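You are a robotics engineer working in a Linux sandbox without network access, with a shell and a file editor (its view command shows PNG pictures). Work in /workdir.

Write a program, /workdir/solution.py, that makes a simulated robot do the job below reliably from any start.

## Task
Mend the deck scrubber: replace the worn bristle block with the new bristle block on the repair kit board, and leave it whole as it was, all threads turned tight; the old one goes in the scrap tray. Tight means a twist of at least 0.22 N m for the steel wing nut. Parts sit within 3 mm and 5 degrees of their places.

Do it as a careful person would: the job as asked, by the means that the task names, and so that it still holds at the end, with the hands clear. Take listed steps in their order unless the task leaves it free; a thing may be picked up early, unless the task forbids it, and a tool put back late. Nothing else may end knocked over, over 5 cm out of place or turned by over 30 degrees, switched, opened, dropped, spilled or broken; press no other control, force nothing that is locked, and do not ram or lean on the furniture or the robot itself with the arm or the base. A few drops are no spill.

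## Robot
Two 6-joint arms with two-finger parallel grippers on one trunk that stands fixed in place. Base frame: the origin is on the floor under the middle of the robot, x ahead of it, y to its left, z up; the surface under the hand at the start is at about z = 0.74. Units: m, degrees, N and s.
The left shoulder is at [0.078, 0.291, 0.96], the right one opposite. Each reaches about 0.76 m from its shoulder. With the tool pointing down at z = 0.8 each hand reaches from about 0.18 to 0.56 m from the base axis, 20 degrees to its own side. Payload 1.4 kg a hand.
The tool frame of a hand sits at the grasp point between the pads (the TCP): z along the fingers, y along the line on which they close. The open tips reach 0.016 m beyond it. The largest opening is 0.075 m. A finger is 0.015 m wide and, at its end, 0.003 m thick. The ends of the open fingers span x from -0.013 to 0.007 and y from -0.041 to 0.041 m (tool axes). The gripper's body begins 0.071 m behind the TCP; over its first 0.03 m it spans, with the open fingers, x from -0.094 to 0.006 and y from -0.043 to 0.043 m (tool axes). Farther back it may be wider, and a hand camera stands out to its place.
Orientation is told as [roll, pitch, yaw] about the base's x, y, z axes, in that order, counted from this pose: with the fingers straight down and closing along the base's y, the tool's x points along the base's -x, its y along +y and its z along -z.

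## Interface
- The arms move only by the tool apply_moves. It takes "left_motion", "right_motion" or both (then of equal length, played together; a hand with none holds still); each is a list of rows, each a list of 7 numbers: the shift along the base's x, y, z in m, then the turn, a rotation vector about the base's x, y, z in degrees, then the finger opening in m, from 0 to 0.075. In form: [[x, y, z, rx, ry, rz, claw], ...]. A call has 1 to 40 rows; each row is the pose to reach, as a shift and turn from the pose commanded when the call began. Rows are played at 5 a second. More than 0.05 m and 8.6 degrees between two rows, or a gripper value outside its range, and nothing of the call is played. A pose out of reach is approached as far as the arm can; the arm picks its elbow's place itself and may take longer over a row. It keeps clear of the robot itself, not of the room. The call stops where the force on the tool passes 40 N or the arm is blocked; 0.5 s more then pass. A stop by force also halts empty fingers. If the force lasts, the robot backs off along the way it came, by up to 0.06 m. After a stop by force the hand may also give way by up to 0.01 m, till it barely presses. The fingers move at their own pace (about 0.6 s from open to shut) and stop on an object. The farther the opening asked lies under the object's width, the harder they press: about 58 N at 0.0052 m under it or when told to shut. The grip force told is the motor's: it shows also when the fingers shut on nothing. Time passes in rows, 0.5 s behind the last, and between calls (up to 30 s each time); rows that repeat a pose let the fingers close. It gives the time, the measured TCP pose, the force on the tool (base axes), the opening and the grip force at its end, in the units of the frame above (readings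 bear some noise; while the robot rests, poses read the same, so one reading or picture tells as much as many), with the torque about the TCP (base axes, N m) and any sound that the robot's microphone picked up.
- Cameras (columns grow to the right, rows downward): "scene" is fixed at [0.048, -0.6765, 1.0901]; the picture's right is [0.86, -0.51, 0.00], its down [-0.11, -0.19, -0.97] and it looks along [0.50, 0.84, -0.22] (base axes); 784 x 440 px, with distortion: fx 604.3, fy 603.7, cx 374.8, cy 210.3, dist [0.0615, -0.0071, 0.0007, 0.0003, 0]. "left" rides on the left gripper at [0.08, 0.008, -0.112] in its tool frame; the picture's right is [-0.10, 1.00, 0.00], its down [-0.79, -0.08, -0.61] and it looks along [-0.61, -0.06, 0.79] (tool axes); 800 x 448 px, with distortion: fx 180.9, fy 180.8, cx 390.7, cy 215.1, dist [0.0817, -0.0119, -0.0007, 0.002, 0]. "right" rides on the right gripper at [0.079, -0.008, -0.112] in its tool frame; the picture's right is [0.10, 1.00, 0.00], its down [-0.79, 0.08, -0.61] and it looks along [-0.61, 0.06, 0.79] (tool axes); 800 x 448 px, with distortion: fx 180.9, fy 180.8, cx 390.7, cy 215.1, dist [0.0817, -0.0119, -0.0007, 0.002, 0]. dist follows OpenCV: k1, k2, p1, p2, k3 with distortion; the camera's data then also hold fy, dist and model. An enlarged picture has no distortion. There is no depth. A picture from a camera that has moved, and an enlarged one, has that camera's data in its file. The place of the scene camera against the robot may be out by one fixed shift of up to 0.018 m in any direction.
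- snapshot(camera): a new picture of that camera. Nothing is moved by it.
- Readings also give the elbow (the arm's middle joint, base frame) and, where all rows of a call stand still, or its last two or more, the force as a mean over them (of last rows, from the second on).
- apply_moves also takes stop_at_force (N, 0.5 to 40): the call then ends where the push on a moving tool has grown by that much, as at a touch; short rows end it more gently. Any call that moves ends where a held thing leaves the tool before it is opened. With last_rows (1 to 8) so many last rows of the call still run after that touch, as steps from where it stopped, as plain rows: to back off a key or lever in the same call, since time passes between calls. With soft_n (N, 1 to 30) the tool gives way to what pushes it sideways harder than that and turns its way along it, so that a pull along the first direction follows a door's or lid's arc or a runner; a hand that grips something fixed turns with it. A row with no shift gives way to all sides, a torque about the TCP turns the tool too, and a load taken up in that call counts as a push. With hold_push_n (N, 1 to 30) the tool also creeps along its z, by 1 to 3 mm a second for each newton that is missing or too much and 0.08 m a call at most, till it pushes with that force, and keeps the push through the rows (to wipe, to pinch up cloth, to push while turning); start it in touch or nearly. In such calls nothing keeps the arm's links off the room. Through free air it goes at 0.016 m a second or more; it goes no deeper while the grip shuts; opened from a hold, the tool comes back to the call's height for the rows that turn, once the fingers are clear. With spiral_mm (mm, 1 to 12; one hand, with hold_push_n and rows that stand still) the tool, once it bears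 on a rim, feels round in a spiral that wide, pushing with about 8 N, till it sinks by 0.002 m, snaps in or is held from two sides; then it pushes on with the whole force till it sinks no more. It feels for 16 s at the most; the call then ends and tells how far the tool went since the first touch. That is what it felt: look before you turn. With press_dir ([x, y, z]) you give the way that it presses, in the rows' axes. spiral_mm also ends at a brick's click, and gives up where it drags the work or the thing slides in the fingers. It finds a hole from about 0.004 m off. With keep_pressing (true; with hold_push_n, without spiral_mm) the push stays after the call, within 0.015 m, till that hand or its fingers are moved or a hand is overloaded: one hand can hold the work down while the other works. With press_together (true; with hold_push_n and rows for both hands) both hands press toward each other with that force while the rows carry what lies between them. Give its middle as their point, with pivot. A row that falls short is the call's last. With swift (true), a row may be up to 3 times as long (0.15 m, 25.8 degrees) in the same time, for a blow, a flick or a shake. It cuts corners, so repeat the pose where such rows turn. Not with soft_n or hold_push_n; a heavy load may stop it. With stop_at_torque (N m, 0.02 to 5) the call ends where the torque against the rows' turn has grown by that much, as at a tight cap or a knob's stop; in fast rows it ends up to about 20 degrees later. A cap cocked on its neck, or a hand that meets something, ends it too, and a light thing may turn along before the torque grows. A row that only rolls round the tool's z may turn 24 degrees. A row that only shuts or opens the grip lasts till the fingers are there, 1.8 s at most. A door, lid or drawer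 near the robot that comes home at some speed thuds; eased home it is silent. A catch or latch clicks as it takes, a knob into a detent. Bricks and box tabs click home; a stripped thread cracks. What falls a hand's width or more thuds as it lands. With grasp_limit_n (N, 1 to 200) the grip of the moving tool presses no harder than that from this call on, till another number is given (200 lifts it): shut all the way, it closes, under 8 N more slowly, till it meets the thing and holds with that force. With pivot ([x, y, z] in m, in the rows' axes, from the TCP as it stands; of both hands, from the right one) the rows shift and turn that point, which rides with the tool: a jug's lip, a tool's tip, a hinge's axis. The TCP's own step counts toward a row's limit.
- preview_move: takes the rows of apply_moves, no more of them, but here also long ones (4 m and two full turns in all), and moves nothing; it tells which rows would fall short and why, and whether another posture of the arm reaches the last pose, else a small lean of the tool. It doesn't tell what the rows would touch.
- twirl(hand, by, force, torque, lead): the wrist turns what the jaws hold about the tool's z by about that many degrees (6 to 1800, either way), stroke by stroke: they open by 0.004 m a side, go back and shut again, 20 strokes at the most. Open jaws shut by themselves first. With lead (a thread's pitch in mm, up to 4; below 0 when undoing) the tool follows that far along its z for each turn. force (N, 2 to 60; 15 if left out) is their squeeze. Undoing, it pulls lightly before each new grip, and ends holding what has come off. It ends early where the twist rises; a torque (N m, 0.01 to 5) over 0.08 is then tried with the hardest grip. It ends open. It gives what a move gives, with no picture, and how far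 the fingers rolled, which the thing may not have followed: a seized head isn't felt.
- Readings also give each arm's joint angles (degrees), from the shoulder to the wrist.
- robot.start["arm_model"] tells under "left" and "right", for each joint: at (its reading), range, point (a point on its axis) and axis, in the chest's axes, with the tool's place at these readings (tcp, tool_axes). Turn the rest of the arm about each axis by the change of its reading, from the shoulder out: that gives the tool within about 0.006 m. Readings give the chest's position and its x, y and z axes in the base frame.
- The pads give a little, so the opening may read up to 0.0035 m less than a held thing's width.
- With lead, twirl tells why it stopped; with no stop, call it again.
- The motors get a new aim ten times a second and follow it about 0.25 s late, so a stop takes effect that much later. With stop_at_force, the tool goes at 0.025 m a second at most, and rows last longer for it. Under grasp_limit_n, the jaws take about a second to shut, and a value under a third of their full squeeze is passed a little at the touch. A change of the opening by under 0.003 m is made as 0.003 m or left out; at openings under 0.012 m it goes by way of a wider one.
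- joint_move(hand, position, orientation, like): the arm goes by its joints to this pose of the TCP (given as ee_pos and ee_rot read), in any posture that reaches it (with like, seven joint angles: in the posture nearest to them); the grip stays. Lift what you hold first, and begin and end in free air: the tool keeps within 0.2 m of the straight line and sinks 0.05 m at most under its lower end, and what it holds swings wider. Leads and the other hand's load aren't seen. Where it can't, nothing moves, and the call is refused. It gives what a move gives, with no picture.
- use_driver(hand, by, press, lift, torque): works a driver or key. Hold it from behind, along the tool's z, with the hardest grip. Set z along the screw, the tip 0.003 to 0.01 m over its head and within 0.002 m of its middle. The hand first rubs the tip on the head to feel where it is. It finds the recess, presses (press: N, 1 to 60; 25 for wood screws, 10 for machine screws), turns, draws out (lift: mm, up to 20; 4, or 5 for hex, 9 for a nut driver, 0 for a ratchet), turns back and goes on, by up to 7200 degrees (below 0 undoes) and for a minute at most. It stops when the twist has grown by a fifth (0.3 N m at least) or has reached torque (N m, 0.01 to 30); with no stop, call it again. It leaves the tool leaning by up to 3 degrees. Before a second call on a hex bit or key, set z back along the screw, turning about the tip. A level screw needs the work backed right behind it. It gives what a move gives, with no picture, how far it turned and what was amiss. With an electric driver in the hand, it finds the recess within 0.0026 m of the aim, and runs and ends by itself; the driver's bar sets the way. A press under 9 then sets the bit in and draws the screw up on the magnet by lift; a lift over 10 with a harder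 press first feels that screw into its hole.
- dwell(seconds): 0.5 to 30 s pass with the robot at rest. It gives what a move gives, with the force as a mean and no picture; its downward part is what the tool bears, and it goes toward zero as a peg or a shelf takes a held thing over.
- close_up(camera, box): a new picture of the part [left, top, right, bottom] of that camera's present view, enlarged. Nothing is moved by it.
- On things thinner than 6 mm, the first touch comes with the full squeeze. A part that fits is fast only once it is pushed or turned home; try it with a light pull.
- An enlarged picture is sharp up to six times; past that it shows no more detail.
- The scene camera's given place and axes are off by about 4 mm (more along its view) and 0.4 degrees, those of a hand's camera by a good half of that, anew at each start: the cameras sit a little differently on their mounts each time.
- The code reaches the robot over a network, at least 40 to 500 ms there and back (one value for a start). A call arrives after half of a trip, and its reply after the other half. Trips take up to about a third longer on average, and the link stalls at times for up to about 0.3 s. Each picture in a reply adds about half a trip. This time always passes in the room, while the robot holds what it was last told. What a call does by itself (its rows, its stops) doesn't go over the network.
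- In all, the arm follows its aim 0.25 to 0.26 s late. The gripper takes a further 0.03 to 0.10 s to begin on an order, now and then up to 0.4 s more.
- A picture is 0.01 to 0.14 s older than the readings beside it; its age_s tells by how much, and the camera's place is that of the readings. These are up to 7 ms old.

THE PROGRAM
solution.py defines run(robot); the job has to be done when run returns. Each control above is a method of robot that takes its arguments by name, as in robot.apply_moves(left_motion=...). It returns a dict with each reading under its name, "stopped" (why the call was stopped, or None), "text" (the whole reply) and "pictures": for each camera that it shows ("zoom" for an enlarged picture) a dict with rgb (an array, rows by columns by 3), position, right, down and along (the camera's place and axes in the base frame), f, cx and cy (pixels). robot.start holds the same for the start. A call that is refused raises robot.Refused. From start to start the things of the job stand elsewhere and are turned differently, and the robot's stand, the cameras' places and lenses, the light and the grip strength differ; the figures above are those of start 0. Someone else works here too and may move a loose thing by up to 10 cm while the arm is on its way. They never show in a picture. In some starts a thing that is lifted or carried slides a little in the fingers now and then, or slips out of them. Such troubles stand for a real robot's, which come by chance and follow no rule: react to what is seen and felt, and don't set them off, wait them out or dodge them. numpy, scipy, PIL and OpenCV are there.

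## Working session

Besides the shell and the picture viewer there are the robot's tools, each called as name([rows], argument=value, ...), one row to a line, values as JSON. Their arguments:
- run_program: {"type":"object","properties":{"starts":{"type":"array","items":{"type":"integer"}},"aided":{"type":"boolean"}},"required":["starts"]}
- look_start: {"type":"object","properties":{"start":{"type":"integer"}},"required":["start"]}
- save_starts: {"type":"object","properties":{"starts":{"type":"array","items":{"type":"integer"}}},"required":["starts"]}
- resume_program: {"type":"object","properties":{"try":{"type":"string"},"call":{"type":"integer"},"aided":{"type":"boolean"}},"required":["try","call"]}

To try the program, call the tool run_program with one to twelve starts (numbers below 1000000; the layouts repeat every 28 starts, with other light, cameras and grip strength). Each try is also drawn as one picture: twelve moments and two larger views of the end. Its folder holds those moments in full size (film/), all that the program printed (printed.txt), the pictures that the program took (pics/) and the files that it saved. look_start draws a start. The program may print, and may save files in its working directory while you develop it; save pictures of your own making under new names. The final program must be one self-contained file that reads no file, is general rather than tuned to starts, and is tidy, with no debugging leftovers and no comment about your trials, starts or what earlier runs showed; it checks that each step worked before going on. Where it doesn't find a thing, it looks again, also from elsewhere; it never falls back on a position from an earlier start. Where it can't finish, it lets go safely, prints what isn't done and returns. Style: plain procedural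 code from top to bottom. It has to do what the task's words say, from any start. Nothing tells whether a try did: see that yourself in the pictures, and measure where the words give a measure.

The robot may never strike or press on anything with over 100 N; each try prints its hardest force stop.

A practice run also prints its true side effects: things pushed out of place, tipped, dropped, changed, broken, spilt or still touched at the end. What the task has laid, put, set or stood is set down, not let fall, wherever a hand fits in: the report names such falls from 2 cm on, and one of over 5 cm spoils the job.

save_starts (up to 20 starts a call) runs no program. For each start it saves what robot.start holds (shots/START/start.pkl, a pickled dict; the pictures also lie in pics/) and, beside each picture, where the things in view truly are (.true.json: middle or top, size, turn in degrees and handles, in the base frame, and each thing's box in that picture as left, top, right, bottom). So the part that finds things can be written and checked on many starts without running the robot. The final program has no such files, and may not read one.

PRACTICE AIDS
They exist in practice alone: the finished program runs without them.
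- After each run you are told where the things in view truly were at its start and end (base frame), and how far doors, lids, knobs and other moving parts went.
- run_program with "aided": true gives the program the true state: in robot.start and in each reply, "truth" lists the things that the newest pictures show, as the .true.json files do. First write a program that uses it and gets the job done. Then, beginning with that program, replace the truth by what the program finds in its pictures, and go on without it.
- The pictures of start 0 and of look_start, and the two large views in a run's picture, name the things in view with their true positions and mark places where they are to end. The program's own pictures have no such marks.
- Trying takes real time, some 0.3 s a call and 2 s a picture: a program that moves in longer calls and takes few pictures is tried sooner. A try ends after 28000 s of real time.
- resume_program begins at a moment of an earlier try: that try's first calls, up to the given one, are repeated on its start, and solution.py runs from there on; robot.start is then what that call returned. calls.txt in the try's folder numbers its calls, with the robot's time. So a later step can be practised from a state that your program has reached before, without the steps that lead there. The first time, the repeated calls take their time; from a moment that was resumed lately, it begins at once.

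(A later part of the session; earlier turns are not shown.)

```bash
cd /workdir/dev/s; cat d_arm.py
```

```text
# ---------------------------------------------------------------- the hands: where they truly are, and moving them
# All goals are true tool poses in the holder's frame. Each hand learns from its own camera by how much its joints
# read wrong and where the holder stands (its `belief`: six joint offsets, then the holder's x, y, z and yaw).

DRIFT, SEEING_NOISE = np.array([0, 0, 0, 0.1, 0.1, 0.2, 1, 1, 1, 0.05]), np.array([0.3] * 3 + [0.15] * 3)


def ask(job, control, **arguments):
    try:
        return getattr(job.robot, control)(**arguments)
    except job.robot.Refused as refusal:
        raise Trouble('the robot refuses: %s' % refusal) from None


def read_pose(hand):
    reply = hand.job.reply
    R = Rotation.from_euler('xyz', reply[hand.name + '_ee_rot'], degrees=True).as_matrix() @ DOWN
    return pose(R, np.array(reply[hand.name + '_ee_pos']) * 1000)


def new_hand(job, name, side):
    hand = SimpleNamespace(name=name, side=side, job=job, arm=arm_model(job.reply, name), belief=np.zeros(10), trim=np.zeros(6),
                           doubt=np.diag(np.square([0, 1.5, 1.5, 3, 3, 3, 0, 0, 0, 0])), mount=None, load=None, claw=75.0, lost=True)
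    hand.command = hand.aim = hand.goal = read_pose(hand)
    hand.last_seen = angles(hand)
    return hand


def angles(hand):
    return np.array(hand.job.reply[hand.name + '_joint angles'])[JOINTS]


def opening(hand):
    return hand.job.reply[hand.name + '_gripper_width'] * 1000


def holder_frame(hand):
    return place(*hand.belief[6:])


def true_pose(hand, belief=None):
    belief = hand.belief if belief is None else belief
    error = inverse(forward(hand.arm, angles(hand))[0]) @ forward(hand.arm, angles(hand) + belief[:6])[0]
    return inverse(place(*belief[6:])) @ read_pose(hand) @ error


def learn(hand, seen):
    """One step of a Kalman filter, from a tool pose that was seen."""
    hand.doubt += np.diag((DRIFT * (1 + np.linalg.norm(angles(hand) - hand.last_seen) / 50)) ** 2)
    hand.last_seen, before = angles(hand), hand.belief
    for _ in range(3):
        now = true_pose(hand)
        J = np.array([difference(now, true_pose(hand, hand.belief + step)) for step in np.eye(10) * 0.01]).T / 0.01
        gain = hand.doubt @ J.T @ np.linalg.inv(J @ hand.doubt @ J.T + np.diag(SEEING_NOISE ** 2))
        hand.belief = before + gain @ (difference(now, seen) + J @ (hand.belief - before))
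    hand.doubt = hand.doubt - gain @ J @ hand.doubt


def ease(hand, *goals):
    """How many degrees the elbow stays bent at all these goals; 0 if one is out of reach. A stretched arm is unsteady."""
    margins = np.c_[hand.belief[:6].clip(min=0), hand.belief[:6].clip(max=0)] + np.outer([2, 2, 20, 3, 2, 1.5], [1, -1])
    limits, least = hand.arm.limits + margins, 180
    for goal in goals:
        wanted = holder_frame(hand) @ goal
        seed = np.r_[hand.arm.rest[:5], np.clip(hand.side * attitude(wanted)[5] + 30, -100, 100)]
        joints, miss = backward(hand.arm, wanted, seed, limits)
        if miss > 0.5:
            return 0
        least = min(least, joints[2] - hand.belief[2])
    return least


def start_afresh(hand):
    """Count further moves from where the hand has come to rest."""
    hand.command = hand.aim = read_pose(hand)
    hand.goal, hand.trim = true_pose(hand), np.zeros(6)


def play(hand, poses, **options):
    """Play a list of commanded poses. Tells whether the robot stopped early."""
    job = hand.job
    for first in range(0, len(poses), 40):
        options[hand.name + '_motion'] = [[*map(float, difference(hand.command, T) / (1000, 1000, 1000, 1, 1, 1)), hand.claw / 1000]
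                                          for T in poses[first:first + 40]]
        job.reply = ask(job, 'apply_moves', **options)
        hand.command = poses[first:first + 40][-1]
        raw(hand)  # DBG
        stopped = job.reply['stopped'] or 'out of reach' in job.reply['text']
        if stopped:
            start_afresh(hand)
        if hand.load:
            hand.load.pose = true_pose(hand) @ hand.held
            if opening(hand) < hand.width / 2:
                lost, hand.load = hand.load, None
                lost.pose = resting(job, lost, lost.pose)
                raise lose(lost, 'slipped out of the fingers')
        if stopped:
            return True
    return False


def move(hand, *goals, step=10, turn=6, **options):
    """Go through the goals in rows of at most `step` mm and `turn` degrees."""
    joints, last, poses = angles(hand) + hand.belief[:6], hand.command, []
    for hand.goal in goals:
        wanted = holder_frame(hand) @ hand.goal
        joints = backward(hand.arm, wanted, joints, hand.arm.limits + [-10, 10])[0]
        hand.aim = wanted @ inverse(forward(hand.arm, joints)[0]) @ forward(hand.arm, joints - hand.belief[:6])[0]
        leg = difference(last, moved(hand.aim, hand.trim))
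        count = int(max(1, np.ceil(np.linalg.norm(leg[:3]) / step - 0.05), np.ceil(np.linalg.norm(leg[3:]) / turn - 0.05)))
        poses += [moved(last, leg * (k + 1) / count) for k in range(count)]
        last = poses[-1]
    return play(hand, poses, **options)


def way(hand, start, goal, leg=np.inf):
    """Poses that take the fingertips straight from start to goal; the fins never swing past the robot's side."""
    frame = holder_frame(hand)
    a, b = attitude(frame @ start), attitude(frame @ goal)
    count = int(max(np.linalg.norm((b - a)[:3]) // leg, np.linalg.norm((b - a)[3:]) // 7.5)) + 1
    return [inverse(frame) @ from_attitude(a + (b - a) * (k + 1) / count) for k in range(count)]


def from_shoulder(hand, T):
    return (T[:3, 3] - carry(inverse(holder_frame(hand)), hand.arm.points[0]))[:2]


def within_reach(hand, T, bend=33, most=130):
    """The tool pose T, up to `most` nearer to the shoulder if the elbow would else be bent too little."""
    out = from_shoulder(hand, T)
    nearer = (place(*-out * distance / np.linalg.norm(out)) @ T for distance in range(0, most, 6))
    return next((near for near in nearer if ease(hand, near) > bend), T)


def easy_way(hand, start, goal):
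    return [within_reach(hand, T, 27, 45) for T in way(hand, start, goal)[:-1]] + [goal]


def travel(hand, *goals):
    """Go through free air, and back again if something is in the way."""
    hand.trim = np.zeros(6)
    for goal in goals:
        start = true_pose(hand)
        move(hand, *easy_way(hand, start, goal), step=35, turn=8)
        miss = difference(true_pose(hand), goal)
        if np.linalg.norm(miss[:3]) > 18 or np.linalg.norm(miss[3:]) > 7:
            note('BLOCKED', miss, hand.job.reply['text'][-300:].replace('\n', ' '))  # DBG
            move(hand, *easy_way(hand, hand.goal, start), step=35, turn=8)
            start_afresh(hand)
            raise Trouble('the %s hand does not get where it has to go' % hand.name)
    for _ in range(3):
        if np.linalg.norm(shortfall(hand)[:2]) > 5:
            correct(hand, 0.7)
            move(hand, hand.goal)


def at_least(T, height):
    """The tool pose T with the fingertips at this height at least."""
    return raised(T, max(0, height - carry(T, FINGERTIP)[2]))


def way_up(hand, T):
    """Poses that lead from T to above everything on the board."""
    high = within_reach(hand, at_least(T, 92))
    return [at_least(T, 70), high] if carry(T, FINGERTIP)[2] < 65 and np.abs(high - T)[:2, 3].max() > 1 else [high]


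def rise(hand):
    if carry(true_pose(hand), FINGERTIP)[2] < 85:
        travel(hand, *way_up(hand, true_pose(hand)))


def fly(hand, goal):
    """Go to a goal by a way that leads over everything on the board."""
    if np.linalg.norm(difference(true_pose(hand), goal) / (20, 20, np.inf, 15, 15, 15)) > 1:
        rise(hand)
        if carry(goal, FINGERTIP)[2] < 85:
            travel(hand, *way_up(hand, goal)[::-1])
    travel(hand, goal)


def park(hand):
    """Take a hand up and back to its own side."""
    goal = inverse(holder_frame(hand)) @ tool((300, 330 * hand.side, 960), 0, 10)
    if np.linalg.norm(difference(true_pose(hand), goal)) > 30:
        rise(hand)
        travel(hand, goal)


def jaws(hand, claw, force=200):
    hand.claw = claw
    play(hand, [hand.command] * 3, grasp_limit_n=force)
    return opening(hand)


def shortfall(hand):
    """By how much the soft joints miss their aim, along the holder's axes."""
    return difference(read_pose(hand), hand.aim)[:3] @ holder_frame(hand)[:3, :3]


def correct(hand, gain):
    """Make up for the shortfall in later moves."""
    hand.trim += gain * np.clip(difference(read_pose(hand), hand.aim), -5, 5)


def settle(hand, goal, within=0.6):
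    """Creep up on a goal in free air."""
    for _ in range(6):
        move(hand, goal)
        if np.linalg.norm(shortfall(hand) * (1, 1, 0.4)) < within:
            return
        correct(hand, 0.4)


def descend(hand, goal):
    """Come down on a goal in stages, each of which corrects the one before. Tells whether the hand got there."""
    for height, gain in ((11, 0.8), (0, 0.8), (0, 0.6), (0, 0.6)):
        correct(hand, gain)
        move(hand, raised(goal, height), step=5)
        above = true_pose(hand)[2, 3] - goal[2, 3]
        if height == 0 and not 2 < above < 5:
            break
    note('   descend', difference(true_pose(hand), goal)[:3])  # DBG
    return above < 3


def grasp(hand, goal, width, force=200):
    """Come down around a thing and shut the fingers. If they don't meet its width, open them and go back up."""
    claw, hover = hand.claw, hand.goal
    if descend(hand, goal) and abs(jaws(hand, 0, force) - width) < 1.8:
        return True
    show(hand, 'MISSED')  # DBG
    jaws(hand, claw)
    travel(hand, hover)
    return False


def release(hand, claw, height):
    hand.load = None
    jaws(hand, claw)
    move(hand, raised(hand.goal, height))
```

```bash
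cd /workdir/dev/s; cat c_vision.py e_find.py
```

```text
# ---------------------------------------------------------------- fitting shapes to a picture
# A scene is a list of (shape, pose in the camera's frame).

WIDE_VIEW, WORK_VIEW, LOW_VIEW, TIP_VIEW = [190, 10, 590, 234], [220, 70, 560, 260], [220, 130, 560, 320], [315, 150, 465, 234]
SHADES = dict(red=(16, -7, -9), blue=(-8, -2, 10), gold=(9, 1, -10), orange=(18, -2, -16), wood=(6, 0, -6),
              grey=(-5, -5, -3), dark=(-10, -10, -10))
HUES = dict(red=(358, 12, 0.22), orange=(21, 11, 0.42), gold=(42, 13, 0.5), blue=(217, 15, 0.3), grey=None)


def project(view, points):
    depth = np.maximum(points[..., 2], 0.1)
    x, y = points[..., 0] / depth, points[..., 1] / depth
    if 'dist' in view:
        k1, k2, p1, p2, k3 = view['dist']
        r2 = x * x + y * y
        gain = 1 + r2 * (k1 + r2 * (k2 + r2 * k3))
        x, y = x * gain + 2 * p1 * x * y + p2 * (r2 + 2 * x * x), y * gain + p1 * (r2 + 2 * y * y) + 2 * p2 * x * y
        x = np.where(r2 > 5.5, 1e3, x)
    return np.stack([view['cx'] + view['f'] * x, view['cy'] + view.get('fy', view['f']) * y], -1)


def camera_pose(view):
    return pose(square(np.array([view['right'], view['down'], view['along']]).T), np.array(view['position']) * 1000)


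def in_picture(view, points, border=4):
    pixels, (height, width) = project(view, points), view['rgb'].shape[:2]
    return (points[..., 2] > 20) & (pixels >= border).all(-1) & (pixels < (width - border, height - border)).all(-1)


def tint(view, colour):
    """How much each pixel looks like this colour, from 0 to 1. Dark backgrounds are not grey; glare in the tray is orange."""
    if colour not in view:
        smooth = cv2.GaussianBlur(view['rgb'].astype(np.float32) / 255, (0, 0), 0.8)
        hue, saturation, value = cv2.split(cv2.cvtColor(smooth, cv2.COLOR_RGB2HSV))
        if colour == 'grey':
            ramps = (0.52 - value / np.percentile(value, 90)) / 0.1, (0.07 - saturation * value) / 0.04
        else:
            middle, width, faintest = HUES[colour]
            ramps = (width - np.abs(wrap(hue - middle))) / 6, (saturation - faintest) / 0.1, (value - 0.12) / 0.06
        image = cv2.morphologyEx(np.clip(np.array(ramps) + 0.5, 0, 1).prod(0), cv2.MORPH_CLOSE, np.ones((9, 9)))
        if colour == 'grey':
            image = cv2.morphologyEx(image, cv2.MORPH_TOPHAT, np.ones((151, 151)))
        if colour == 'orange':
            for blob in cv2.findContours(np.uint8(image > 0.4), cv2.RETR_EXTERNAL, cv2.CHAIN_APPROX_SIMPLE)[0]:
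                cv2.fillConvexPoly(image, cv2.convexHull(blob), 1)
        view[colour] = image
    return view[colour]


def lookup(image, pixels):
    u, v = np.rint(pixels[..., 0]).astype(int), np.rint(pixels[..., 1]).astype(int)
    height, width = image.shape
    return np.where((u >= 0) & (u < width) & (v >= 0) & (v < height), image[v.clip(0, height - 1), u.clip(0, width - 1)], 0)


def trace(scene, rays, shrink=0.0):
    """Depth (in ray lengths) and colour of the first solid on each ray from the camera."""
    depth, colour = np.full(len(rays), np.inf), np.full(len(rays), '', 'U8')
    for shape, T in scene:
        eye, local = inverse(T)[:3, 3], rays @ T[:3, :3]
        for body in shape:
            slope = body.planes[:, :3] @ local.T
            cut = -(body.planes[:, :3] @ eye + body.planes[:, 3] + shrink)[:, None] / np.where(slope == 0, 1e-12, slope)
            enter, leave = np.where(slope < 0, cut, 0).max(0), np.where(slope >= 0, cut, np.inf).min(0)
            hit = (enter < leave) & (enter < depth)
            depth[hit], colour[hit] = enter[hit], body.colour
    return depth, colour


def outline(view, shape, T, screens, gap=6):
    """Points along the visible edges of a shape, and the edges' directions, in the shape's frame."""
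    eye, starts, ends = inverse(T)[:3, 3], [], []
    for body in shape:
        if body.edges:
            left, right = ((body.left * (eye - body.a)).sum(1) > 0), ((body.right * (eye - body.a)).sum(1) > 0)
            drawn = (left != right) | (left & right & body.sharp)
            starts.append(body.a[drawn])
            ends.append(body.b[drawn])
    starts, along = np.vstack(starts), np.vstack(ends) - np.vstack(starts)
    lengths = np.linalg.norm(along, axis=1)
    counts = np.ceil(lengths / 0.7).astype(int)
    edge = np.repeat(np.arange(len(counts)), counts)
    stride = along[edge] / counts[edge, None]
    points = starts[edge] + stride * (np.arange(len(edge)) - (np.cumsum(counts) - counts)[edge] + 0.5)[:, None]
    run = np.linalg.norm(project(view, carry(T, points + stride)) - project(view, carry(T, points)), axis=1)
    seen = np.diff(np.cumsum(run * in_picture(view, carry(T, points))) // gap, prepend=0) > 0
    seen[seen] = trace([(shape, T)] + screens, carry(T, points[seen]), 0.2)[0] >= 1
    return points[seen], (along / lengths[:, None])[edge[seen]]


def rays_through(view, pixels):
    return np.c_[(pixels - (view['cx'], view['cy'])) / view['f'], np.ones(len(pixels))]


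def nearest_edges(view, scene, points, directions, reach):
    """For each outline point of the scene's first shape: the picture's edge near it, the way across, and a weight.

    Far off, only the step in colour that the scene foretells counts; close by, any edge that is not against it."""
    if 'smooth' not in view:
        view['smooth'] = cv2.GaussianBlur(np.sqrt(view['rgb'].astype(np.float32) / 255), (0, 0), 0.7)
    pixels = project(view, carry(scene[0][1], points))
    along = project(view, carry(scene[0][1], points + 0.1 * directions)) - pixels
    along /= np.linalg.norm(along, axis=1)[:, None] + 1e-12
    across = along[:, ::-1] * (-1, 1)
    sides = trace(scene, rays_through(view, np.vstack([pixels + 2 * across, pixels - 2 * across])))[1]
    foretold = np.subtract(*np.array([SHADES.get(side, (0, 0, 0)) for side in sides]).reshape(2, -1, 3)) / 100
    size = np.linalg.norm(foretold, axis=1)

    steps = np.arange(-reach - 1.5, reach + 1.51, 0.5)
    grid = pixels[:, None] + steps[:, None] * across[:, None]
    profile = sum(cv2.remap(view['smooth'], (grid + k * along[:, None]).astype(np.float32), None, cv2.INTER_LINEAR,
                            borderMode=cv2.BORDER_REPLICATE) for k in range(-2, 3))
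    change, steps = (profile[:, 4:] - profile[:, :-4]) / 10, steps[3:-3]
    agreed = (change * foretold[:, None]).sum(-1) / (size[:, None] + 1e-9)
    grey = change.mean(-1)
    strength = np.sqrt(grey ** 2 + 3 * ((change - grey[..., None]) ** 2).sum(-1)) * (agreed > -0.004)
    if reach > 4 and np.mean(size > 0.05) > 0.15:
        strength = 1.7 * agreed.clip(0) * (size > 0.05)[:, None]

    before, peak, after = strength[:, :-2], strength[:, 1:-1], strength[:, 2:]
    merit = np.where((peak >= before) & (peak > after), peak * np.exp(-0.5 * (steps / (0.7 * reach)) ** 2), 0)
    best = np.arange(len(points)), merit.argmax(1)
    before, peak, after = before[best], peak[best], after[best]
    offset = steps[best[1]] + 0.5 * np.clip(0.5 * (before - after) / np.minimum(before - 2 * peak + after, -1e-9), -1, 1)
    return pixels + offset[:, None] * across, across, (merit[best] > 0) * np.clip((peak - 0.004) / 0.03, 0, 1)


def fit(view, shape, T, screens, reaches=(8, 5, 3, 2), spread=(20, 20, 20, 10, 10, 10), riders=()):
    """Pull a shape onto the picture's edges; `spread` is how far (mm, degrees) it may be from T in its own axes.

    Screens and riders may hide it; the riders' poses count from the shape's. Gives the pose, the share of the visible
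    outline that lies on edges, and the number of points on that outline."""
    first, stiffness = T, np.diag(1 / np.square(spread, dtype=float))
    for reach in reaches:
        others = screens + [(other, T @ where) for other, where in riders]
        points, directions = outline(view, shape, T, others, 10 if reach > 4 else 6)
        if len(points) < 8:
            return first, 0.0, 0
        found, across, weight = nearest_edges(view, [(shape, T)] + others, points, directions, reach)
        for power in (1, 1, 2, 2):
            misses = [((project(view, carry(T @ twist(step), points)) - found) * across).sum(1)
                      for step in np.eye(7, 6, -1) * 0.01]
            J = (np.array(misses[1:]) - misses[0]).T / 0.01
            trust = weight / (1 + (misses[0] / (0.3 * reach)) ** 2) ** power
            T = T @ twist(-np.linalg.solve(J.T @ (J * trust[:, None]) + stiffness,
                                           J.T @ (trust * misses[0]) + stiffness @ untwist(inverse(first) @ T)))
    return T, np.mean(np.minimum(2 * weight, 1) * np.exp(-0.5 * (misses[0] / 0.7) ** 2)), len(points)


def best_fit(view, shape, guesses, screens, reaches, spread):
    """The best of the fits from several guesses, and its score."""
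    fits = [fit(view, shape, guess, screens, reaches, spread) for guess in guesses]
    return max(fits, key=lambda found: found[1] * found[2] ** 0.5)[:2]


def around(T, distance):
    return [T @ place(x * distance, y * distance) for x, y in ((0, 0), (1, 0), (-1, 0), (0, 1), (0, -1))]


def evidence(view, colour, screens):
    """For each pixel, how much it speaks for this colour; nothing where a known thing is the cause."""
    neutral = 0.58 if colour == 'red' else 0.4
    image = ((tint(view, colour) - neutral) / (1 - neutral)).astype(np.float32)
    for shape, T in screens:
        for body in shape:
            points = carry(T, body.points)
            pixels = project(view, points)[(points[:, 2] > 5) & (np.abs(project(view, points)) < 5000).all(1)]
            if body.colour in (colour, 'dark') and len(pixels) > 2:
                cv2.fillConvexPoly(image, cv2.convexHull(pixels.astype(np.int32)), 0)
    return image


def coloured_points(view, shape, T, gap):
    """Points about `gap` apart on those faces of a shape at T that are turned to the camera, by colour."""
    points = carry(T, corners(shape))
    sight = 100 * (points.mean(0) - inverse(view['frame'])[:3, 3])
    eye, sideways = points.mean(0) - sight, np.linalg.svd(sight[None])[2][1:]
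    spans = (points - points.mean(0)) @ sideways.T
    grid = np.meshgrid(*[np.arange(low + gap / 2, high, gap) for low, high in zip(spans.min(0), spans.max(0))])
    rays = sight + np.stack(grid, -1).reshape(-1, 2) @ sideways
    depth, colours = trace([(shape, place(*-eye) @ T)], rays)
    return {colour: eye + rays[colours == colour] * depth[colours == colour, None] for colour in HUES if colour in colours}


def lattice(x, y, step):
    """Points on a level, up to x and y from the origin."""
    return np.stack(np.meshgrid(*[np.arange(-(half // step), half // step + 1) * step for half in (x, y)], [0]), -1).reshape(-1, 3)


def search(view, shape, T, screens, reach, step, turns):
    """Slide a shape about on its level and turn it, to where its colours fit best. Gives the pose and its merit (up to 1)."""
    shifts = lattice(reach, reach, step)[:, None]
    images = {colour: evidence(view, colour, screens) for colour in HUES if any(body.colour == colour for body in shape)}
    size = np.ptp(corners(shape), axis=0)
    found = []
    for turn in turns:
        turned = place(*T[:3, 3], turn) @ pose(T[:3, :3])
        patches = coloured_points(view, shape, turned, np.sqrt(size[0] * size[1]) / 15)
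        score = sum(lookup(images[colour], project(view, carry(view['frame'], points + shifts))).sum(1)
                    for colour, points in patches.items())
        found.append((score.max(), place(*shifts[score.argmax(), 0]) @ turned, sum(map(len, patches.values()))))
    score, T, count = max(found, key=lambda entry: entry[0])
    return T, score / count


def edge_merits(view, shape, T, shifts):
    """For each shift of a shape from T, how well the picture's edges run along its outline."""
    if 'grain' not in view:
        grey = cv2.GaussianBlur(np.sqrt(view['rgb'].mean(2) / 255), (0, 0), 1)
        slope = np.gradient(grey, axis=1) + 1j * np.gradient(grey, axis=0)
        grain = -slope ** 2 / (np.abs(slope) ** 2 + 0.012 ** 2)
        view['grain'] = cv2.GaussianBlur(grain.real, (0, 0), 1) + 1j * cv2.GaussianBlur(grain.imag, (0, 0), 1)
    seen = view['frame'] @ T
    points, directions = outline(view, shape, seen, [], 4)
    along = (project(view, carry(seen, points + 0.1 * directions)) - project(view, carry(seen, points))) @ (1, 1j)
    grain = lookup(view['grain'], project(view, carry(view['frame'], carry(T, points) + shifts[:, None])))
    return (grain * np.exp(-2j * np.angle(along))).real.sum(1) / (len(points) + 10)


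def transformed(shape, T):
    return [solid(carry(T, body.points), body.colour, body.edges) for body in shape]


# ---------------------------------------------------------------- looking

def new_part(job, name, shape, T, fixed=False):
    """A thing on the board with its pose in the holder's frame; a fixed one sits in the holder and helps to find it."""
    job.parts[name] = SimpleNamespace(name=name, shape=shape, pose=T, fixed=fixed, lost=False)
    return job.parts[name]


def lose(part, what):
    part.lost, part.fixed = True, False
    return Trouble('the %s %s' % (part.name, what))


def picture(hand, box):
    view = dict(ask(hand.job, 'close_up', camera=hand.name, box=box)['pictures']['zoom'])
    view['frame'] = (inverse(camera_pose(view)) @ read_pose(hand) if hand.mount is None else hand.mount) @ inverse(true_pose(hand))
    return view


def calibrate(hand):
    """Find the open fingertips against the bare table, which tells how the camera sits on its mount."""
    for y in (190, 100, 280):
        travel(hand, tool((410, y * hand.side, 945), 0, 25))
        view = picture(hand, TIP_VIEW)
        guesses = [guess for distance in (4, 8) for guess in around(view['frame'] @ true_pose(hand), distance)]
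        mount, score = best_fit(view, finger_shape(opening(hand)), guesses, [], (40, 24, 14, 8, 5, 3, 2), (4, 4, 4, 0.1, 0.1, 0.1))
        note('mount', hand.name, untwist(inverse(view['frame'] @ true_pose(hand)) @ mount), score)  # DBG
        if score > 0.24:
            hand.mount = mount
            return
    raise Trouble('the %s camera does not show its fingers' % hand.name)


def hand_screens(hand, without=None):
    """What rides with the hand and hides the view."""
    load = [(hand.load.shape, hand.mount @ hand.held)] if hand.load and hand.load is not without else []
    return [(finger_shape(opening(hand), 1.5), hand.mount)] + load


def screens(hand, view, without):
    """Everything known that may hide a part from this hand's camera."""
    parts = [part for part in hand.job.parts.values() if part is not without and part is not hand.load and not part.lost]
    return [(part.shape, view['frame'] @ part.pose) for part in parts] + hand_screens(hand, without)


def assembly(job):
    return [body for part in job.parts.values() if part.fixed for body in transformed(part.shape, part.pose)]


def register(hand, view, frame, far):
    """Fit the holder and all that sits in it; from far off first along with the board, which it stands a little loose on."""
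    fixed, fingers = assembly(hand.job), hand_screens(hand)
    loose = [(part.shape, part.pose) for part in hand.job.parts.values() if not (part.fixed or part.lost or part is hand.load)]
    if far:
        frame = fit(view, fixed + BOARD, frame, fingers, (20, 12, 7), riders=[item for item in loose if item[0] is not hand.job.parts['board'].shape])[0]
    return fit(view, fixed, frame, fingers, (5, 3, 2, 2) if far else (7, 5, 3, 2, 2), riders=loose)


def frame_guesses(hand, view):
    yield from around(view['frame'], 5) + around(view['frame'], 11)[1:]
    yield view['frame'] @ search(view, assembly(hand.job), place(), hand_screens(hand), 40, 4, range(-6, 7, 3))[0]


def align(hand, view):
    """Bring the view and the hand's belief into line with the holder, if enough of it is in sight. Tells whether all is well."""
    if len(outline(view, assembly(hand.job), view['frame'], hand_screens(hand))[0]) < 240:
        note('look skipped', len(outline(view, assembly(hand.job), view['frame'], hand_screens(hand))[0])); record(hand, view)  # DBG
        return True
    fits = [register(hand, view, view['frame'], False)]
    for guess in frame_guesses(hand, view):
        fits.append(register(hand, view, guess, True))
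        frame, score, count = max(fits, key=lambda found: found[1] * (found[2] > 180))
        if len(fits) >= 3 and score > 0.47:
            break
    note('look', hand.name, difference(true_pose(hand), inverse(frame) @ hand.mount), np.array([f[1] for f in fits]), count)  # DBG
    view['score'] = score  # DBG
    if score > 0.4 and count > 180:
        view['frame'] = frame
        learn(hand, inverse(frame) @ hand.mount)
    record(hand, view)  # DBG
    return view['frame'] is frame


def look(hand, box=WORK_VIEW):
    """A picture of the holder from where the hand is; a second one if the arm was not yet at rest."""
    for _ in range(2):
        view = picture(hand, box)
        if align(hand, view):
            return view
        hand.job.reply = ask(hand.job, 'dwell', seconds=1)
    hand.lost = True
    raise Trouble('the %s hand has lost sight of the holder' % hand.name)


def worn_slot(view):
    """The slot that shows no bright new bristles, if just one of them does."""
    points = [[(x, slot + y, 52) for x in range(25, 66, 10) for y in (-8, 0, 8)] for slot in SLOTS]
    brass = lookup(tint(view, 'gold'), project(view, carry(view['frame'], points))).mean(1)
    note('brass', brass)  # DBG
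    return SLOTS[brass.argmin()] if brass.min() < 0.2 and np.sort(brass)[1] > 0.4 else None


def find_holder(hand):
    """Look for the holder from high up, by its colours and then by its edges."""
    job = hand.job
    for x, y in ((420, 45), (440, 110), (380, 0), (440, 200), (330, 160)):
        with suppress(Trouble):
            travel(hand, inverse(holder_frame(hand)) @ tool((x, y * hand.side, 958), 0, 15))
        view, fingers = picture(hand, WIDE_VIEW), hand_screens(hand)
        T = inverse(holder_frame(hand)) @ place(x + 30, 0, BOARD_LEVEL)
        for reach, step, turns in ((200, 10, range(-90, 91, 6)), (15, 3, range(-8, 9, 2))):
            T, merit = search(view, assembly(job), T, fingers, reach, step, turns)
        T = holder_frame(hand) @ T
        note('holder', hand.name, T[:3, 3], heading(T), merit)  # DBG
        hand.belief[6:] = *T[:3, 3], heading(T)
        hand.doubt[6:, 6:] += np.diag(np.square([20, 20, 5, 4]))
        view['frame'] = hand.mount @ inverse(true_pose(hand))
        whole = in_picture(view, carry(view['frame'], [(x, y, BAR_SEAT) for x in (0, 70) for y in (-PIN_Y, PIN_Y)])).all()
        if merit > 0.1 and whole and align(hand, view) and (job.slot or worn_slot(view)):
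            hand.lost = False
            return view
    raise Trouble('the scrubber is nowhere to be seen')


def see(hand, view, part, guesses, spread, reaches=(10, 6, 3, 2)):
    """Fit a part to a view. Gives its pose and the score of the fit."""
    T, score = best_fit(view, part.shape, [view['frame'] @ guess for guess in guesses], screens(hand, view, part), reaches, spread)
    T = inverse(view['frame']) @ T
    note('see', part.name, untwist(T), score)  # DBG
    record(hand, view, part.name, {part.name: T}, score)  # DBG
    return T, score


# ---------------------------------------------------------------- finding loose things

def heights(job, part, points):
    """How high the other things reach under these points."""
    far = 1e6
    scene = [(other.shape, raised(other.pose, -far)) for other in job.parts.values() if other is not part and not other.lost]
    return np.maximum(far * (1 - trace(scene, np.c_[points[:, :2], np.full(len(points), -far)])[0]), TABLE_TOP)


def resting(job, part, T):
    """The pose in which a part comes to lie when it is let down at T: with its middle as low as its base allows."""
    base = lattice(*part.shape[0].points.max(0)[:2] * 0.88, 3)
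    floor = heights(job, part, carry(level(T, 0), base))
    height, along, across = linprog([1, 0, 0], -np.c_[np.ones(len(base)), base[:, :2]], -floor, bounds=(None, None)).x
    return level(T, height) @ pose(rotation(np.degrees(np.arctan([across, -along, 0]))))


def views_of(hand, part):
    """Pictures from above of the place where a part was, and then of the places beside it; each with its place."""
    x, y = from_shoulder(hand, part.pose)
    there = place(*part.pose[:2, 3], 0, np.degrees(np.arctan2(y, x)))
    for x, y in ((0, 0), (-30, 70), (-30, -70), (70, 0), (-80, 0)):
        fly(hand, within_reach(hand, there @ tool((x - 20, y, 125 if part.shape is NUT else 155), 0, 15)))
        view = picture(hand, WIDE_VIEW)
        align(hand, view)
        yield view, there @ place(x, y)


def turn_step(part):
    return 1600 / np.ptp(part.shape[0].points, axis=0).max()


def nearby(hand, view, part, T, flips=(0,)):
    """Where a part's colours fit best close to T, and the merit of that."""
    hiding, turns = screens(hand, view, part), np.arange(-4, 5) * 0.3 * turn_step(part)
    return max((search(view, part.shape, T @ place(yaw=flip), hiding, 22, 2, turns) for flip in flips), key=lambda found: found[1])


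def by_colour(hand, view, part, there):
    """Poses in which a coloured part may lie."""
    T = search(view, part.shape, raised(there, 8), screens(hand, view, part), 150, 8, np.arange(0, 360, turn_step(part)))[0]
    found = [nearby(hand, view, part, level(T, height), (0, 180)) for height in (0, 12, 25)]
    note('   merits', np.array([merit for _, merit in found]))  # DBG
    return [resting(hand.job, part, guess) for T, merit in found if merit > 0.2 for guess in around(T, 3)]


def by_edges(hand, view, part, there):
    """Poses in which a small steel part may lie."""
    shifts, found = lattice(60, 60, 1.5), []
    shifts[:, 2] = heights(hand.job, part, there[:3, 3] + shifts)
    for turn in range(0, 180, 12):
        T = place(*there[:3, 3], turn)
        merits = edge_merits(view, part.shape, T, shifts)
        found.append((merits.max(), place(*shifts[merits.argmax()]) @ T))
    note('   merits', np.array([merit for merit, _ in found]))  # DBG
    return [T for _, T in sorted(found, key=lambda entry: -entry[0])[:8]]


def find(hand, part, means, *seats):
    """Look for a part that is not where it was thought to be; it may also sit in one of these seats."""
    for view, there in views_of(hand, part):
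        guesses = [part.pose, *seats, *means(hand, view, part, there)]
        T, score = see(hand, view, part, guesses, (4, 4, 0.5, 1, 1, 4), (8, 5, 3, 2))
        if score > 0.42:
            part.pose, part.lost = T, False
            return
    raise Trouble('the %s is nowhere to be seen' % part.name)
```

```bash
cd /workdir/dev/s; cat f0_carry.py f1_nut.py
```

```text
# ---------------------------------------------------------------- carrying

def take(hand, part, grip, box, spread, put_away=None):
    """Note that the hand holds a part by this grip, how to see it there, and how to get rid of it after a mishap."""
    hand.load, hand.width, hand.grip, hand.held, part.fixed = part, opening(hand), grip, inverse(grip), False
    hand.box, hand.spread, hand.put_away = box, spread, put_away


def holding(hand, T):
    """The tool pose that has the held part at T. A part that has swung far in the fingers stays aslant, above T."""
    swing = rotation_vector((hand.grip @ hand.held)[:3, :3])
    slant = pose(rotation(swing * max(0, 1 - 10 / (np.linalg.norm(swing) + 1e-9))))
    return raised(T @ slant, -carry(slant, corners(hand.load.shape))[:, 2].min()) @ inverse(hand.held)


def see_load(hand):
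    """Measure how the part sits in the fingers; it may have slid down or swung about them."""
    part, view, now = hand.load, picture(hand, hand.box), true_pose(hand)
    T, score = see(hand, view, part, around(now @ hand.held, 2), hand.spread)
    if score < 0.5:
        swings = [place(*FINGERTIP) @ pose(rotation([0, angle, 0])) @ place(*np.negative(FINGERTIP)) for angle in range(-30, 31, 15)]
        guesses = [raised(now @ swing @ hand.held, -drop) for swing in swings for drop in (0, 5, 10, 16)]
        T = see(hand, view, part, [T] + guesses, hand.spread)[0]
        T, score = see(hand, view, part, around(T, 2) + [raised(T, 3), raised(T, -3)], hand.spread)
    if score < 0.3:
        raise Trouble('the %s does not show in the fingers' % part.name)
    note('   held', part.name, untwist(inverse(now @ hand.held) @ T), 'all', untwist(hand.grip @ inverse(now) @ T), 'w', opening(hand), 'at', T[:3, 3], score)  # DBG
    if score > 0.43 or np.linalg.norm(T[:3, 3] - part.pose[:3, 3]) > 8:
        hand.held = inverse(now) @ T
    part.pose = now @ hand.held


def check_grip(hand):
    """A part that has slid far in the fingers cannot be fitted; it has to be put down and taken anew."""
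    if abs(opening(hand) - hand.width) > 1.2 or np.abs(untwist(hand.grip @ hand.held) / (9, 9, 9, 15, 15, 15)).max() > 1:
        raise Trouble('the %s has slid in the fingers' % hand.load.name)


def lift(hand, height):
    """Raise the held part, level, until all of it is about this high; under a load the joints trail by a good deal."""
    part, goal = hand.load, level(hand.load.pose, height)
    for _ in range(5):
        move(hand, holding(hand, goal), step=4)
        align(hand, picture(hand, WORK_VIEW))
        see_load(hand)
        if carry(part.pose, corners(part.shape))[:, 2].min() > height - 3.5:
            return
        correct(hand, 0.7)
    raise Trouble('the %s does not come up' % part.name)


def haul(hand, *places):
    """Carry the held part through these poses in short legs, with an eye on it, and go back a leg if it meets something."""
    part = hand.load
    for T in places:
        legs = [leg @ inverse(hand.grip) for leg in way(hand, level(part.pose, T[2, 3]) @ hand.grip, T @ hand.grip, 30)]
        for number, leg in enumerate(legs, 1 - len(legs)):
            before = hand.goal
            inject(hand)  # DBG
            if move(hand, holding(hand, leg), step=15) or np.linalg.norm(shortfall(hand)[:2]) > 10:
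                show(hand, 'MET')  # DBG
                move(hand, before)
                raise Trouble('the %s has met something on its way' % part.name)
            correct(hand, 0.3)
            if number % 2 == 0:
                see_load(hand)


def lower(hand):
    """Go down until the held part bears on something, then ease the push."""
    pushes = []
    for _ in range(22):
        stopped = move(hand, raised(hand.goal, -3))
        pushes.append(hand.job.reply[hand.name + '_ft_force'][2])
        if stopped or pushes[-1] > max(pushes[0], 0) + 7 or difference(read_pose(hand), hand.command)[2] < -5:
            break
    show(hand, 'lowered %s' % pushes)  # DBG
    move(hand, raised(hand.goal, 0 if stopped else 2.5))


def set_down(hand, spot, claw):
    part = hand.load
    hand.trim[2], hand.put_away = 0, None
    move(hand, holding(hand, raised(spot, 8)), step=5)
    lower(hand)
    note('   set down', part.name, untwist(part.pose))  # DBG
    part.pose = level(part.pose, spot[2, 3])
    release(hand, claw, 55)
    T, score = see(hand, picture(hand, WORK_VIEW), part, around(part.pose, 4), (5, 5, 5, 2, 2, 8))
    if score < 0.33 or np.linalg.norm(T[:3, 3] - part.pose[:3, 3]) > 16:
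        raise lose(part, 'does not lie where it was put')


def let_go(hand):
    """After a mishap: put away what the hand holds, or at least put it down, then open the hand and take it up."""
    with suppress(Trouble):
        if hand.load and hand.put_away:
            hand.put_away(hand.job)
    with suppress(Trouble):
        if hand.load:
            hand.load.lost, hand.trim[2] = True, 0
            lower(hand)
    hand.load = None
    if hand.claw == 0:
        jaws(hand, min(opening(hand) + 10, 75))
    with suppress(Trouble):
        rise(hand)


# ---------------------------------------------------------------- the wing nut
# Its angle is that of the wing which points to the blocks, and grows as it is undone.

PITCH, NUT_FREE, NUT_HEIGHT, WING, HUB = 1.25, 35.5, 45, 2.8, 15.4
THREAD, WING_TORQUE, HUB_TORQUE = 2200, 0.75, {1: 1.5, -1: 1.15}
ON_STUD_SPREAD, NUT_GRIP = (1.5, 1.5, 2, 0.1, 0.1, 10), tool((0, -14, 12), -90, 10)


def wing_grip(job, angle):
    """The near wing between the fingertips; the hand can go right round the stud like this."""
    return place(*job.nut_middle, yaw=angle) @ tool((-14, 0, 12), 0, job.nut_lean)


def hub_grip(job, angle):
    """The hub between the fingertips, so that they drive the wings like a fork."""
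    return place(*job.nut_middle, yaw=angle) @ tool((-2, 0, 2), 0, 40, at=TIP_CORNER)


def choose_nut_hand(job):
    for job.nut_lean in (7, 10, 13, 16):
        for hand in job.hands:
            if ease(hand, *[raised(wing_grip(job, angle), 12) for angle in (-98, -45, 0, 45, 78)]) > 30:
                return hand
    raise Trouble('the wing nut is out of reach')


def wind_to(job, angle):
    """Note that the nut has turned to this angle."""
    job.turned += angle - job.nut_angle
    job.nut_middle[2] = np.clip(job.nut_middle[2] + (angle - job.nut_angle) * PITCH / 360, NUT_SEAT, NUT_FREE)
    job.nut_angle = angle
    job.parts['wing nut'].pose = place(z=job.nut_middle[2], yaw=angle + 90)


def see_wings(job):
    """Look at the nut on the stud. Tells by how much its angle differs from what was thought."""
    wind_to(job, job.nut_angle)
    hand, nut = job.nut_hand, job.parts['wing nut']
    view = look(hand)
    T = see(hand, view, nut, [nut.pose @ place(yaw=turn) for turn in range(0, 180, 12)], ON_STUD_SPREAD, (6, 4, 3, 2))[0]
    T, score = see(hand, view, nut, around(T, 1.5) + [T @ place(yaw=-7), T @ place(yaw=7)], ON_STUD_SPREAD, (4, 3, 2, 2))
    if score < 0.35 or np.linalg.norm(T[:2, 3]) > 5:
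        raise lose(nut, 'does not show on the stud')
    change = wrap(heading(T) - heading(nut.pose), 180)
    job.nut_middle += (T[:3, 3] - (0, 0, 1) - job.nut_middle) * (0.7, 0.7, 0.25)
    wind_to(job, job.nut_angle + change)
    return change


def go_to_nut(job):
    fly(job.nut_hand, within_reach(job.nut_hand, raised(wing_grip(job, -90), 50)))
    see_wings(job)


def hand_angle(T):
    return wrap(heading(T) + 180)


def resistance(hand, sense):
    return -sense * hand.job.reply[hand.name + '_moment'][2]


def grip_nut(job, sense):
    """Grip the nut for a stroke: by a wing, or if that has just stalled and there is room for it, by the hub."""
    hand = job.nut_hand

    def choice():
        job.nut_angle = wrap(job.nut_angle + 8 + 10 * sense, 180) - 8 - 10 * sense
        return hub_grip if job.effort == 'stalled' and -63 < sense * job.nut_angle < 42 else wing_grip

    for _ in range(6):
        grip = choice()
        hand.claw = 22 if grip is hub_grip else 13
        travel(hand, raised(grip(job, min(job.nut_angle, 83)), 24))
        change = see_wings(job)
        if abs(change) < 10 and choice() is grip and grasp(hand, grip(job, min(job.nut_angle, 83)), HUB if grip is hub_grip else WING):
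            hand.width = opening(hand)
            return grip
    raise Trouble('the fingers do not get hold of the wing nut')


def wind(job, grip, end, limit):
    """Turn the hand about the stud to `end`. Tells whether the nut withstood the torque `limit`, or pried the fingers apart."""
    hand = job.nut_hand
    sense, wary = np.sign(end - hand_angle(hand.goal)), 0
    trail = []  # DBG
    while sense * (end - hand_angle(hand.goal)) > 1:
        angle = hand_angle(hand.goal)
        if wary <= 0 and abs(resistance(hand, sense)) < 0.3 * limit and abs(end - angle) > 20:
            rows = np.linspace(angle, end, int(abs(end - angle) / (6 if grip is wing_grip else 3)) + 2)[1:]
            wary = 3 * move(hand, *[grip(job, row) for row in rows], stop_at_torque=0.33 * limit)
        elif move(hand, grip(job, angle + np.clip(end - angle, -2.5, 2.5))):
            return True
        else:
            wary -= 1
        trail.append('%.0f:%.0f/%.2f/%.1f%s' % (hand_angle(hand.goal), hand_angle(true_pose(hand)), resistance(hand, sense), opening(hand), job.reply.get('sound') or ''))  # DBG
        pried = grip is wing_grip and opening(hand) > hand.width + 1.1
        if resistance(hand, sense) > (0.25 if pried else limit):
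            note('stroke STALL', grip.__name__, 'from', job.nut_angle, 'turned', job.turned, 'level', job.nut_middle, 't', job.reply['time'], ' '.join(trail))  # DBG
            return True
    note('stroke', grip.__name__, 'from', job.nut_angle, 'turned', job.turned, 'level', job.nut_middle, 't', job.reply['time'], ' '.join(trail))  # DBG
    return False


def holds_fast(job):
    """A tight nut withstands the way back too, unlike one that has caught on a block. It is then turned tight again."""
    hand = job.nut_hand
    angle, reached = hand_angle(hand.goal), resistance(hand, -1)
    return wind(job, wing_grip, angle + 27, max(0.7 * reached, 0.35)) and wind(job, wing_grip, angle - 10, WING_TORQUE)


def stroke(job, sense):
    """Grip the nut, turn it on and let go. Tells whether it is tight.

    Near their seat the wings may catch on the corners of the blocks, and then need the stronger grip."""
    hand = job.nut_hand
    grip, tight = grip_nut(job, sense), False
    if grip is wing_grip:
        stalled = wind(job, grip, 90 * sense - 8, WING_TORQUE)
        tight = sense < 0 and stalled and job.effort and job.nut_angle - hand_angle(hand.goal) < 30 and holds_fast(job)
        job.effort = 'stalled' if stalled else None
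    else:
        end = sense * min(sense * job.nut_angle + 65, 69)
        if not wind(job, grip, end, HUB_TORQUE[sense]) and resistance(hand, sense) > 0.35:
            wind(job, grip, end + 5 * sense, HUB_TORQUE[sense])
        job.effort = 'forced'
    reached = hand_angle(true_pose(hand))
    if grip is hub_grip:
        reached -= sense * min(20, abs(reached - job.nut_angle))
    wind_to(job, reached)
    hand.goal = grip(job, reached)
    release(hand, 22 if grip is hub_grip else 13, 24)
    return tight


def unscrew(job):
    """Turn the nut until its thread has run out and its wings stand along the bar."""
    go_to_nut(job)
    progress = []
    while job.turned < THREAD + 70 or abs(wrap(job.nut_angle - 85, 180)) > 12:
        progress.append(job.turned)
        if len(progress) > 30 or len(progress) > 5 and progress[-1] < progress[-6] + 20:
            raise Trouble('the wing nut does not come loose')
        stroke(job, 1)
    job.turned -= 200


def tighten(job):
    """Turn the nut down until it is tight. If it binds high up on the stud it sits askew, and is turned back first."""
    go_to_nut(job)
    for _ in range(25):
        if job.effort and job.nut_middle[2] > NUT_SEAT + 4:
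            job.effort = None
            stroke(job, 1)
        elif stroke(job, -1):
            note('TIGHT angle', job.nut_angle, 'turned', job.turned, 'level', job.nut_middle)  # DBG
            return
    raise Trouble('the wing nut does not get tight')


def on_stud(nut):
    return np.linalg.norm(nut.pose[:2, 3]) < 3 and nut.pose[2, 3] < STUD_TOP - 0.9


def find_nut(job):
    nut = job.parts['wing nut']
    if nut.lost:
        find(job.nut_hand, nut, by_edges, *[place(z=job.nut_middle[2], yaw=turn) for turn in range(0, 180, 15)])


def nut_spot(job):
    """A place for the nut that is out of the way of the bar and the blocks."""
    return place(-25, 60, PLATE_TOP) if job.slot < 0 else place(-68, 170, 0)


def pick_nut(job):
    """Take the nut by its far wing, which leaves it in the camera's sight, and lift it higher than the stud."""
    hand, nut = job.nut_hand, job.parts['wing nut']
    hand.claw = 13
    for height in (50, 24, 24, 24):
        nut.pose = place(*nut.pose[:3, 3], wrap(heading(nut.pose) - 75, 180) + 75)
        fly(hand, raised(nut.pose @ NUT_GRIP, height))
        guesses = [guess @ place(yaw=turn) for guess in around(nut.pose, 3) for turn in (-12, 0, 12)]
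        T, score = see(hand, look(hand), nut, guesses, (4, 4, 0.3, 0.1, 0.1, 10))
        if score < 0.4:
            raise lose(nut, 'is not where it was')
        nut.pose = level(T, nut.pose[2, 3])
        if height < 50 and grasp(hand, nut.pose @ NUT_GRIP, WING):
            take(hand, nut, NUT_GRIP, TIP_VIEW, (3, 3, 3, 3, 3, 3))
            lift(hand, NUT_HEIGHT)
            hand.put_away = lay_nut_aside
            return
    raise Trouble('the fingers do not get hold of the wing nut')


def lay_nut_aside(job):
    hand, nut = job.nut_hand, job.parts['wing nut']
    lift(hand, NUT_HEIGHT)
    haul(hand, place(-25, nut.pose[1, 3], NUT_HEIGHT), level(nut_spot(job), 34))
    set_down(hand, nut_spot(job), 13)


def take_nut_off(job):
    nut = job.parts['wing nut']
    find_nut(job)
    if on_stud(nut):
        unscrew(job)
        checkpoint(job, 'unscrew')  # DBG
    if np.linalg.norm(nut.pose[:3, 3] - nut_spot(job)[:3, 3]) > 10:
        pick_nut(job)
        lay_nut_aside(job)


def set_nut_on_stud(job):
    hand, nut = job.nut_hand, job.parts['wing nut']
    over = place(z=STUD_TOP + 4)
    pick_nut(job)
    haul(hand, place(-25, 0, NUT_HEIGHT), place(z=NUT_HEIGHT))
    for _ in range(4):
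        check_grip(hand)
        for _ in range(3):
            settle(hand, holding(hand, over), 0.4)
            look(hand)
            see_load(hand)
            if np.linalg.norm(nut.pose[:2, 3]) < 0.7:
                break
        move(hand, holding(hand, place(z=NUT_FREE - 2)), step=1.5)
        look(hand)
        see_load(hand)
        if on_stud(nut):
            return release(hand, 13, 24)
        lift(hand, NUT_HEIGHT)
    raise Trouble('the wing nut does not go onto the stud')


def put_nut_back(job):
    find_nut(job)
    if not on_stud(job.parts['wing nut']):
        set_nut_on_stud(job)
        checkpoint(job, 'nut_on')  # DBG
    tighten(job)
```

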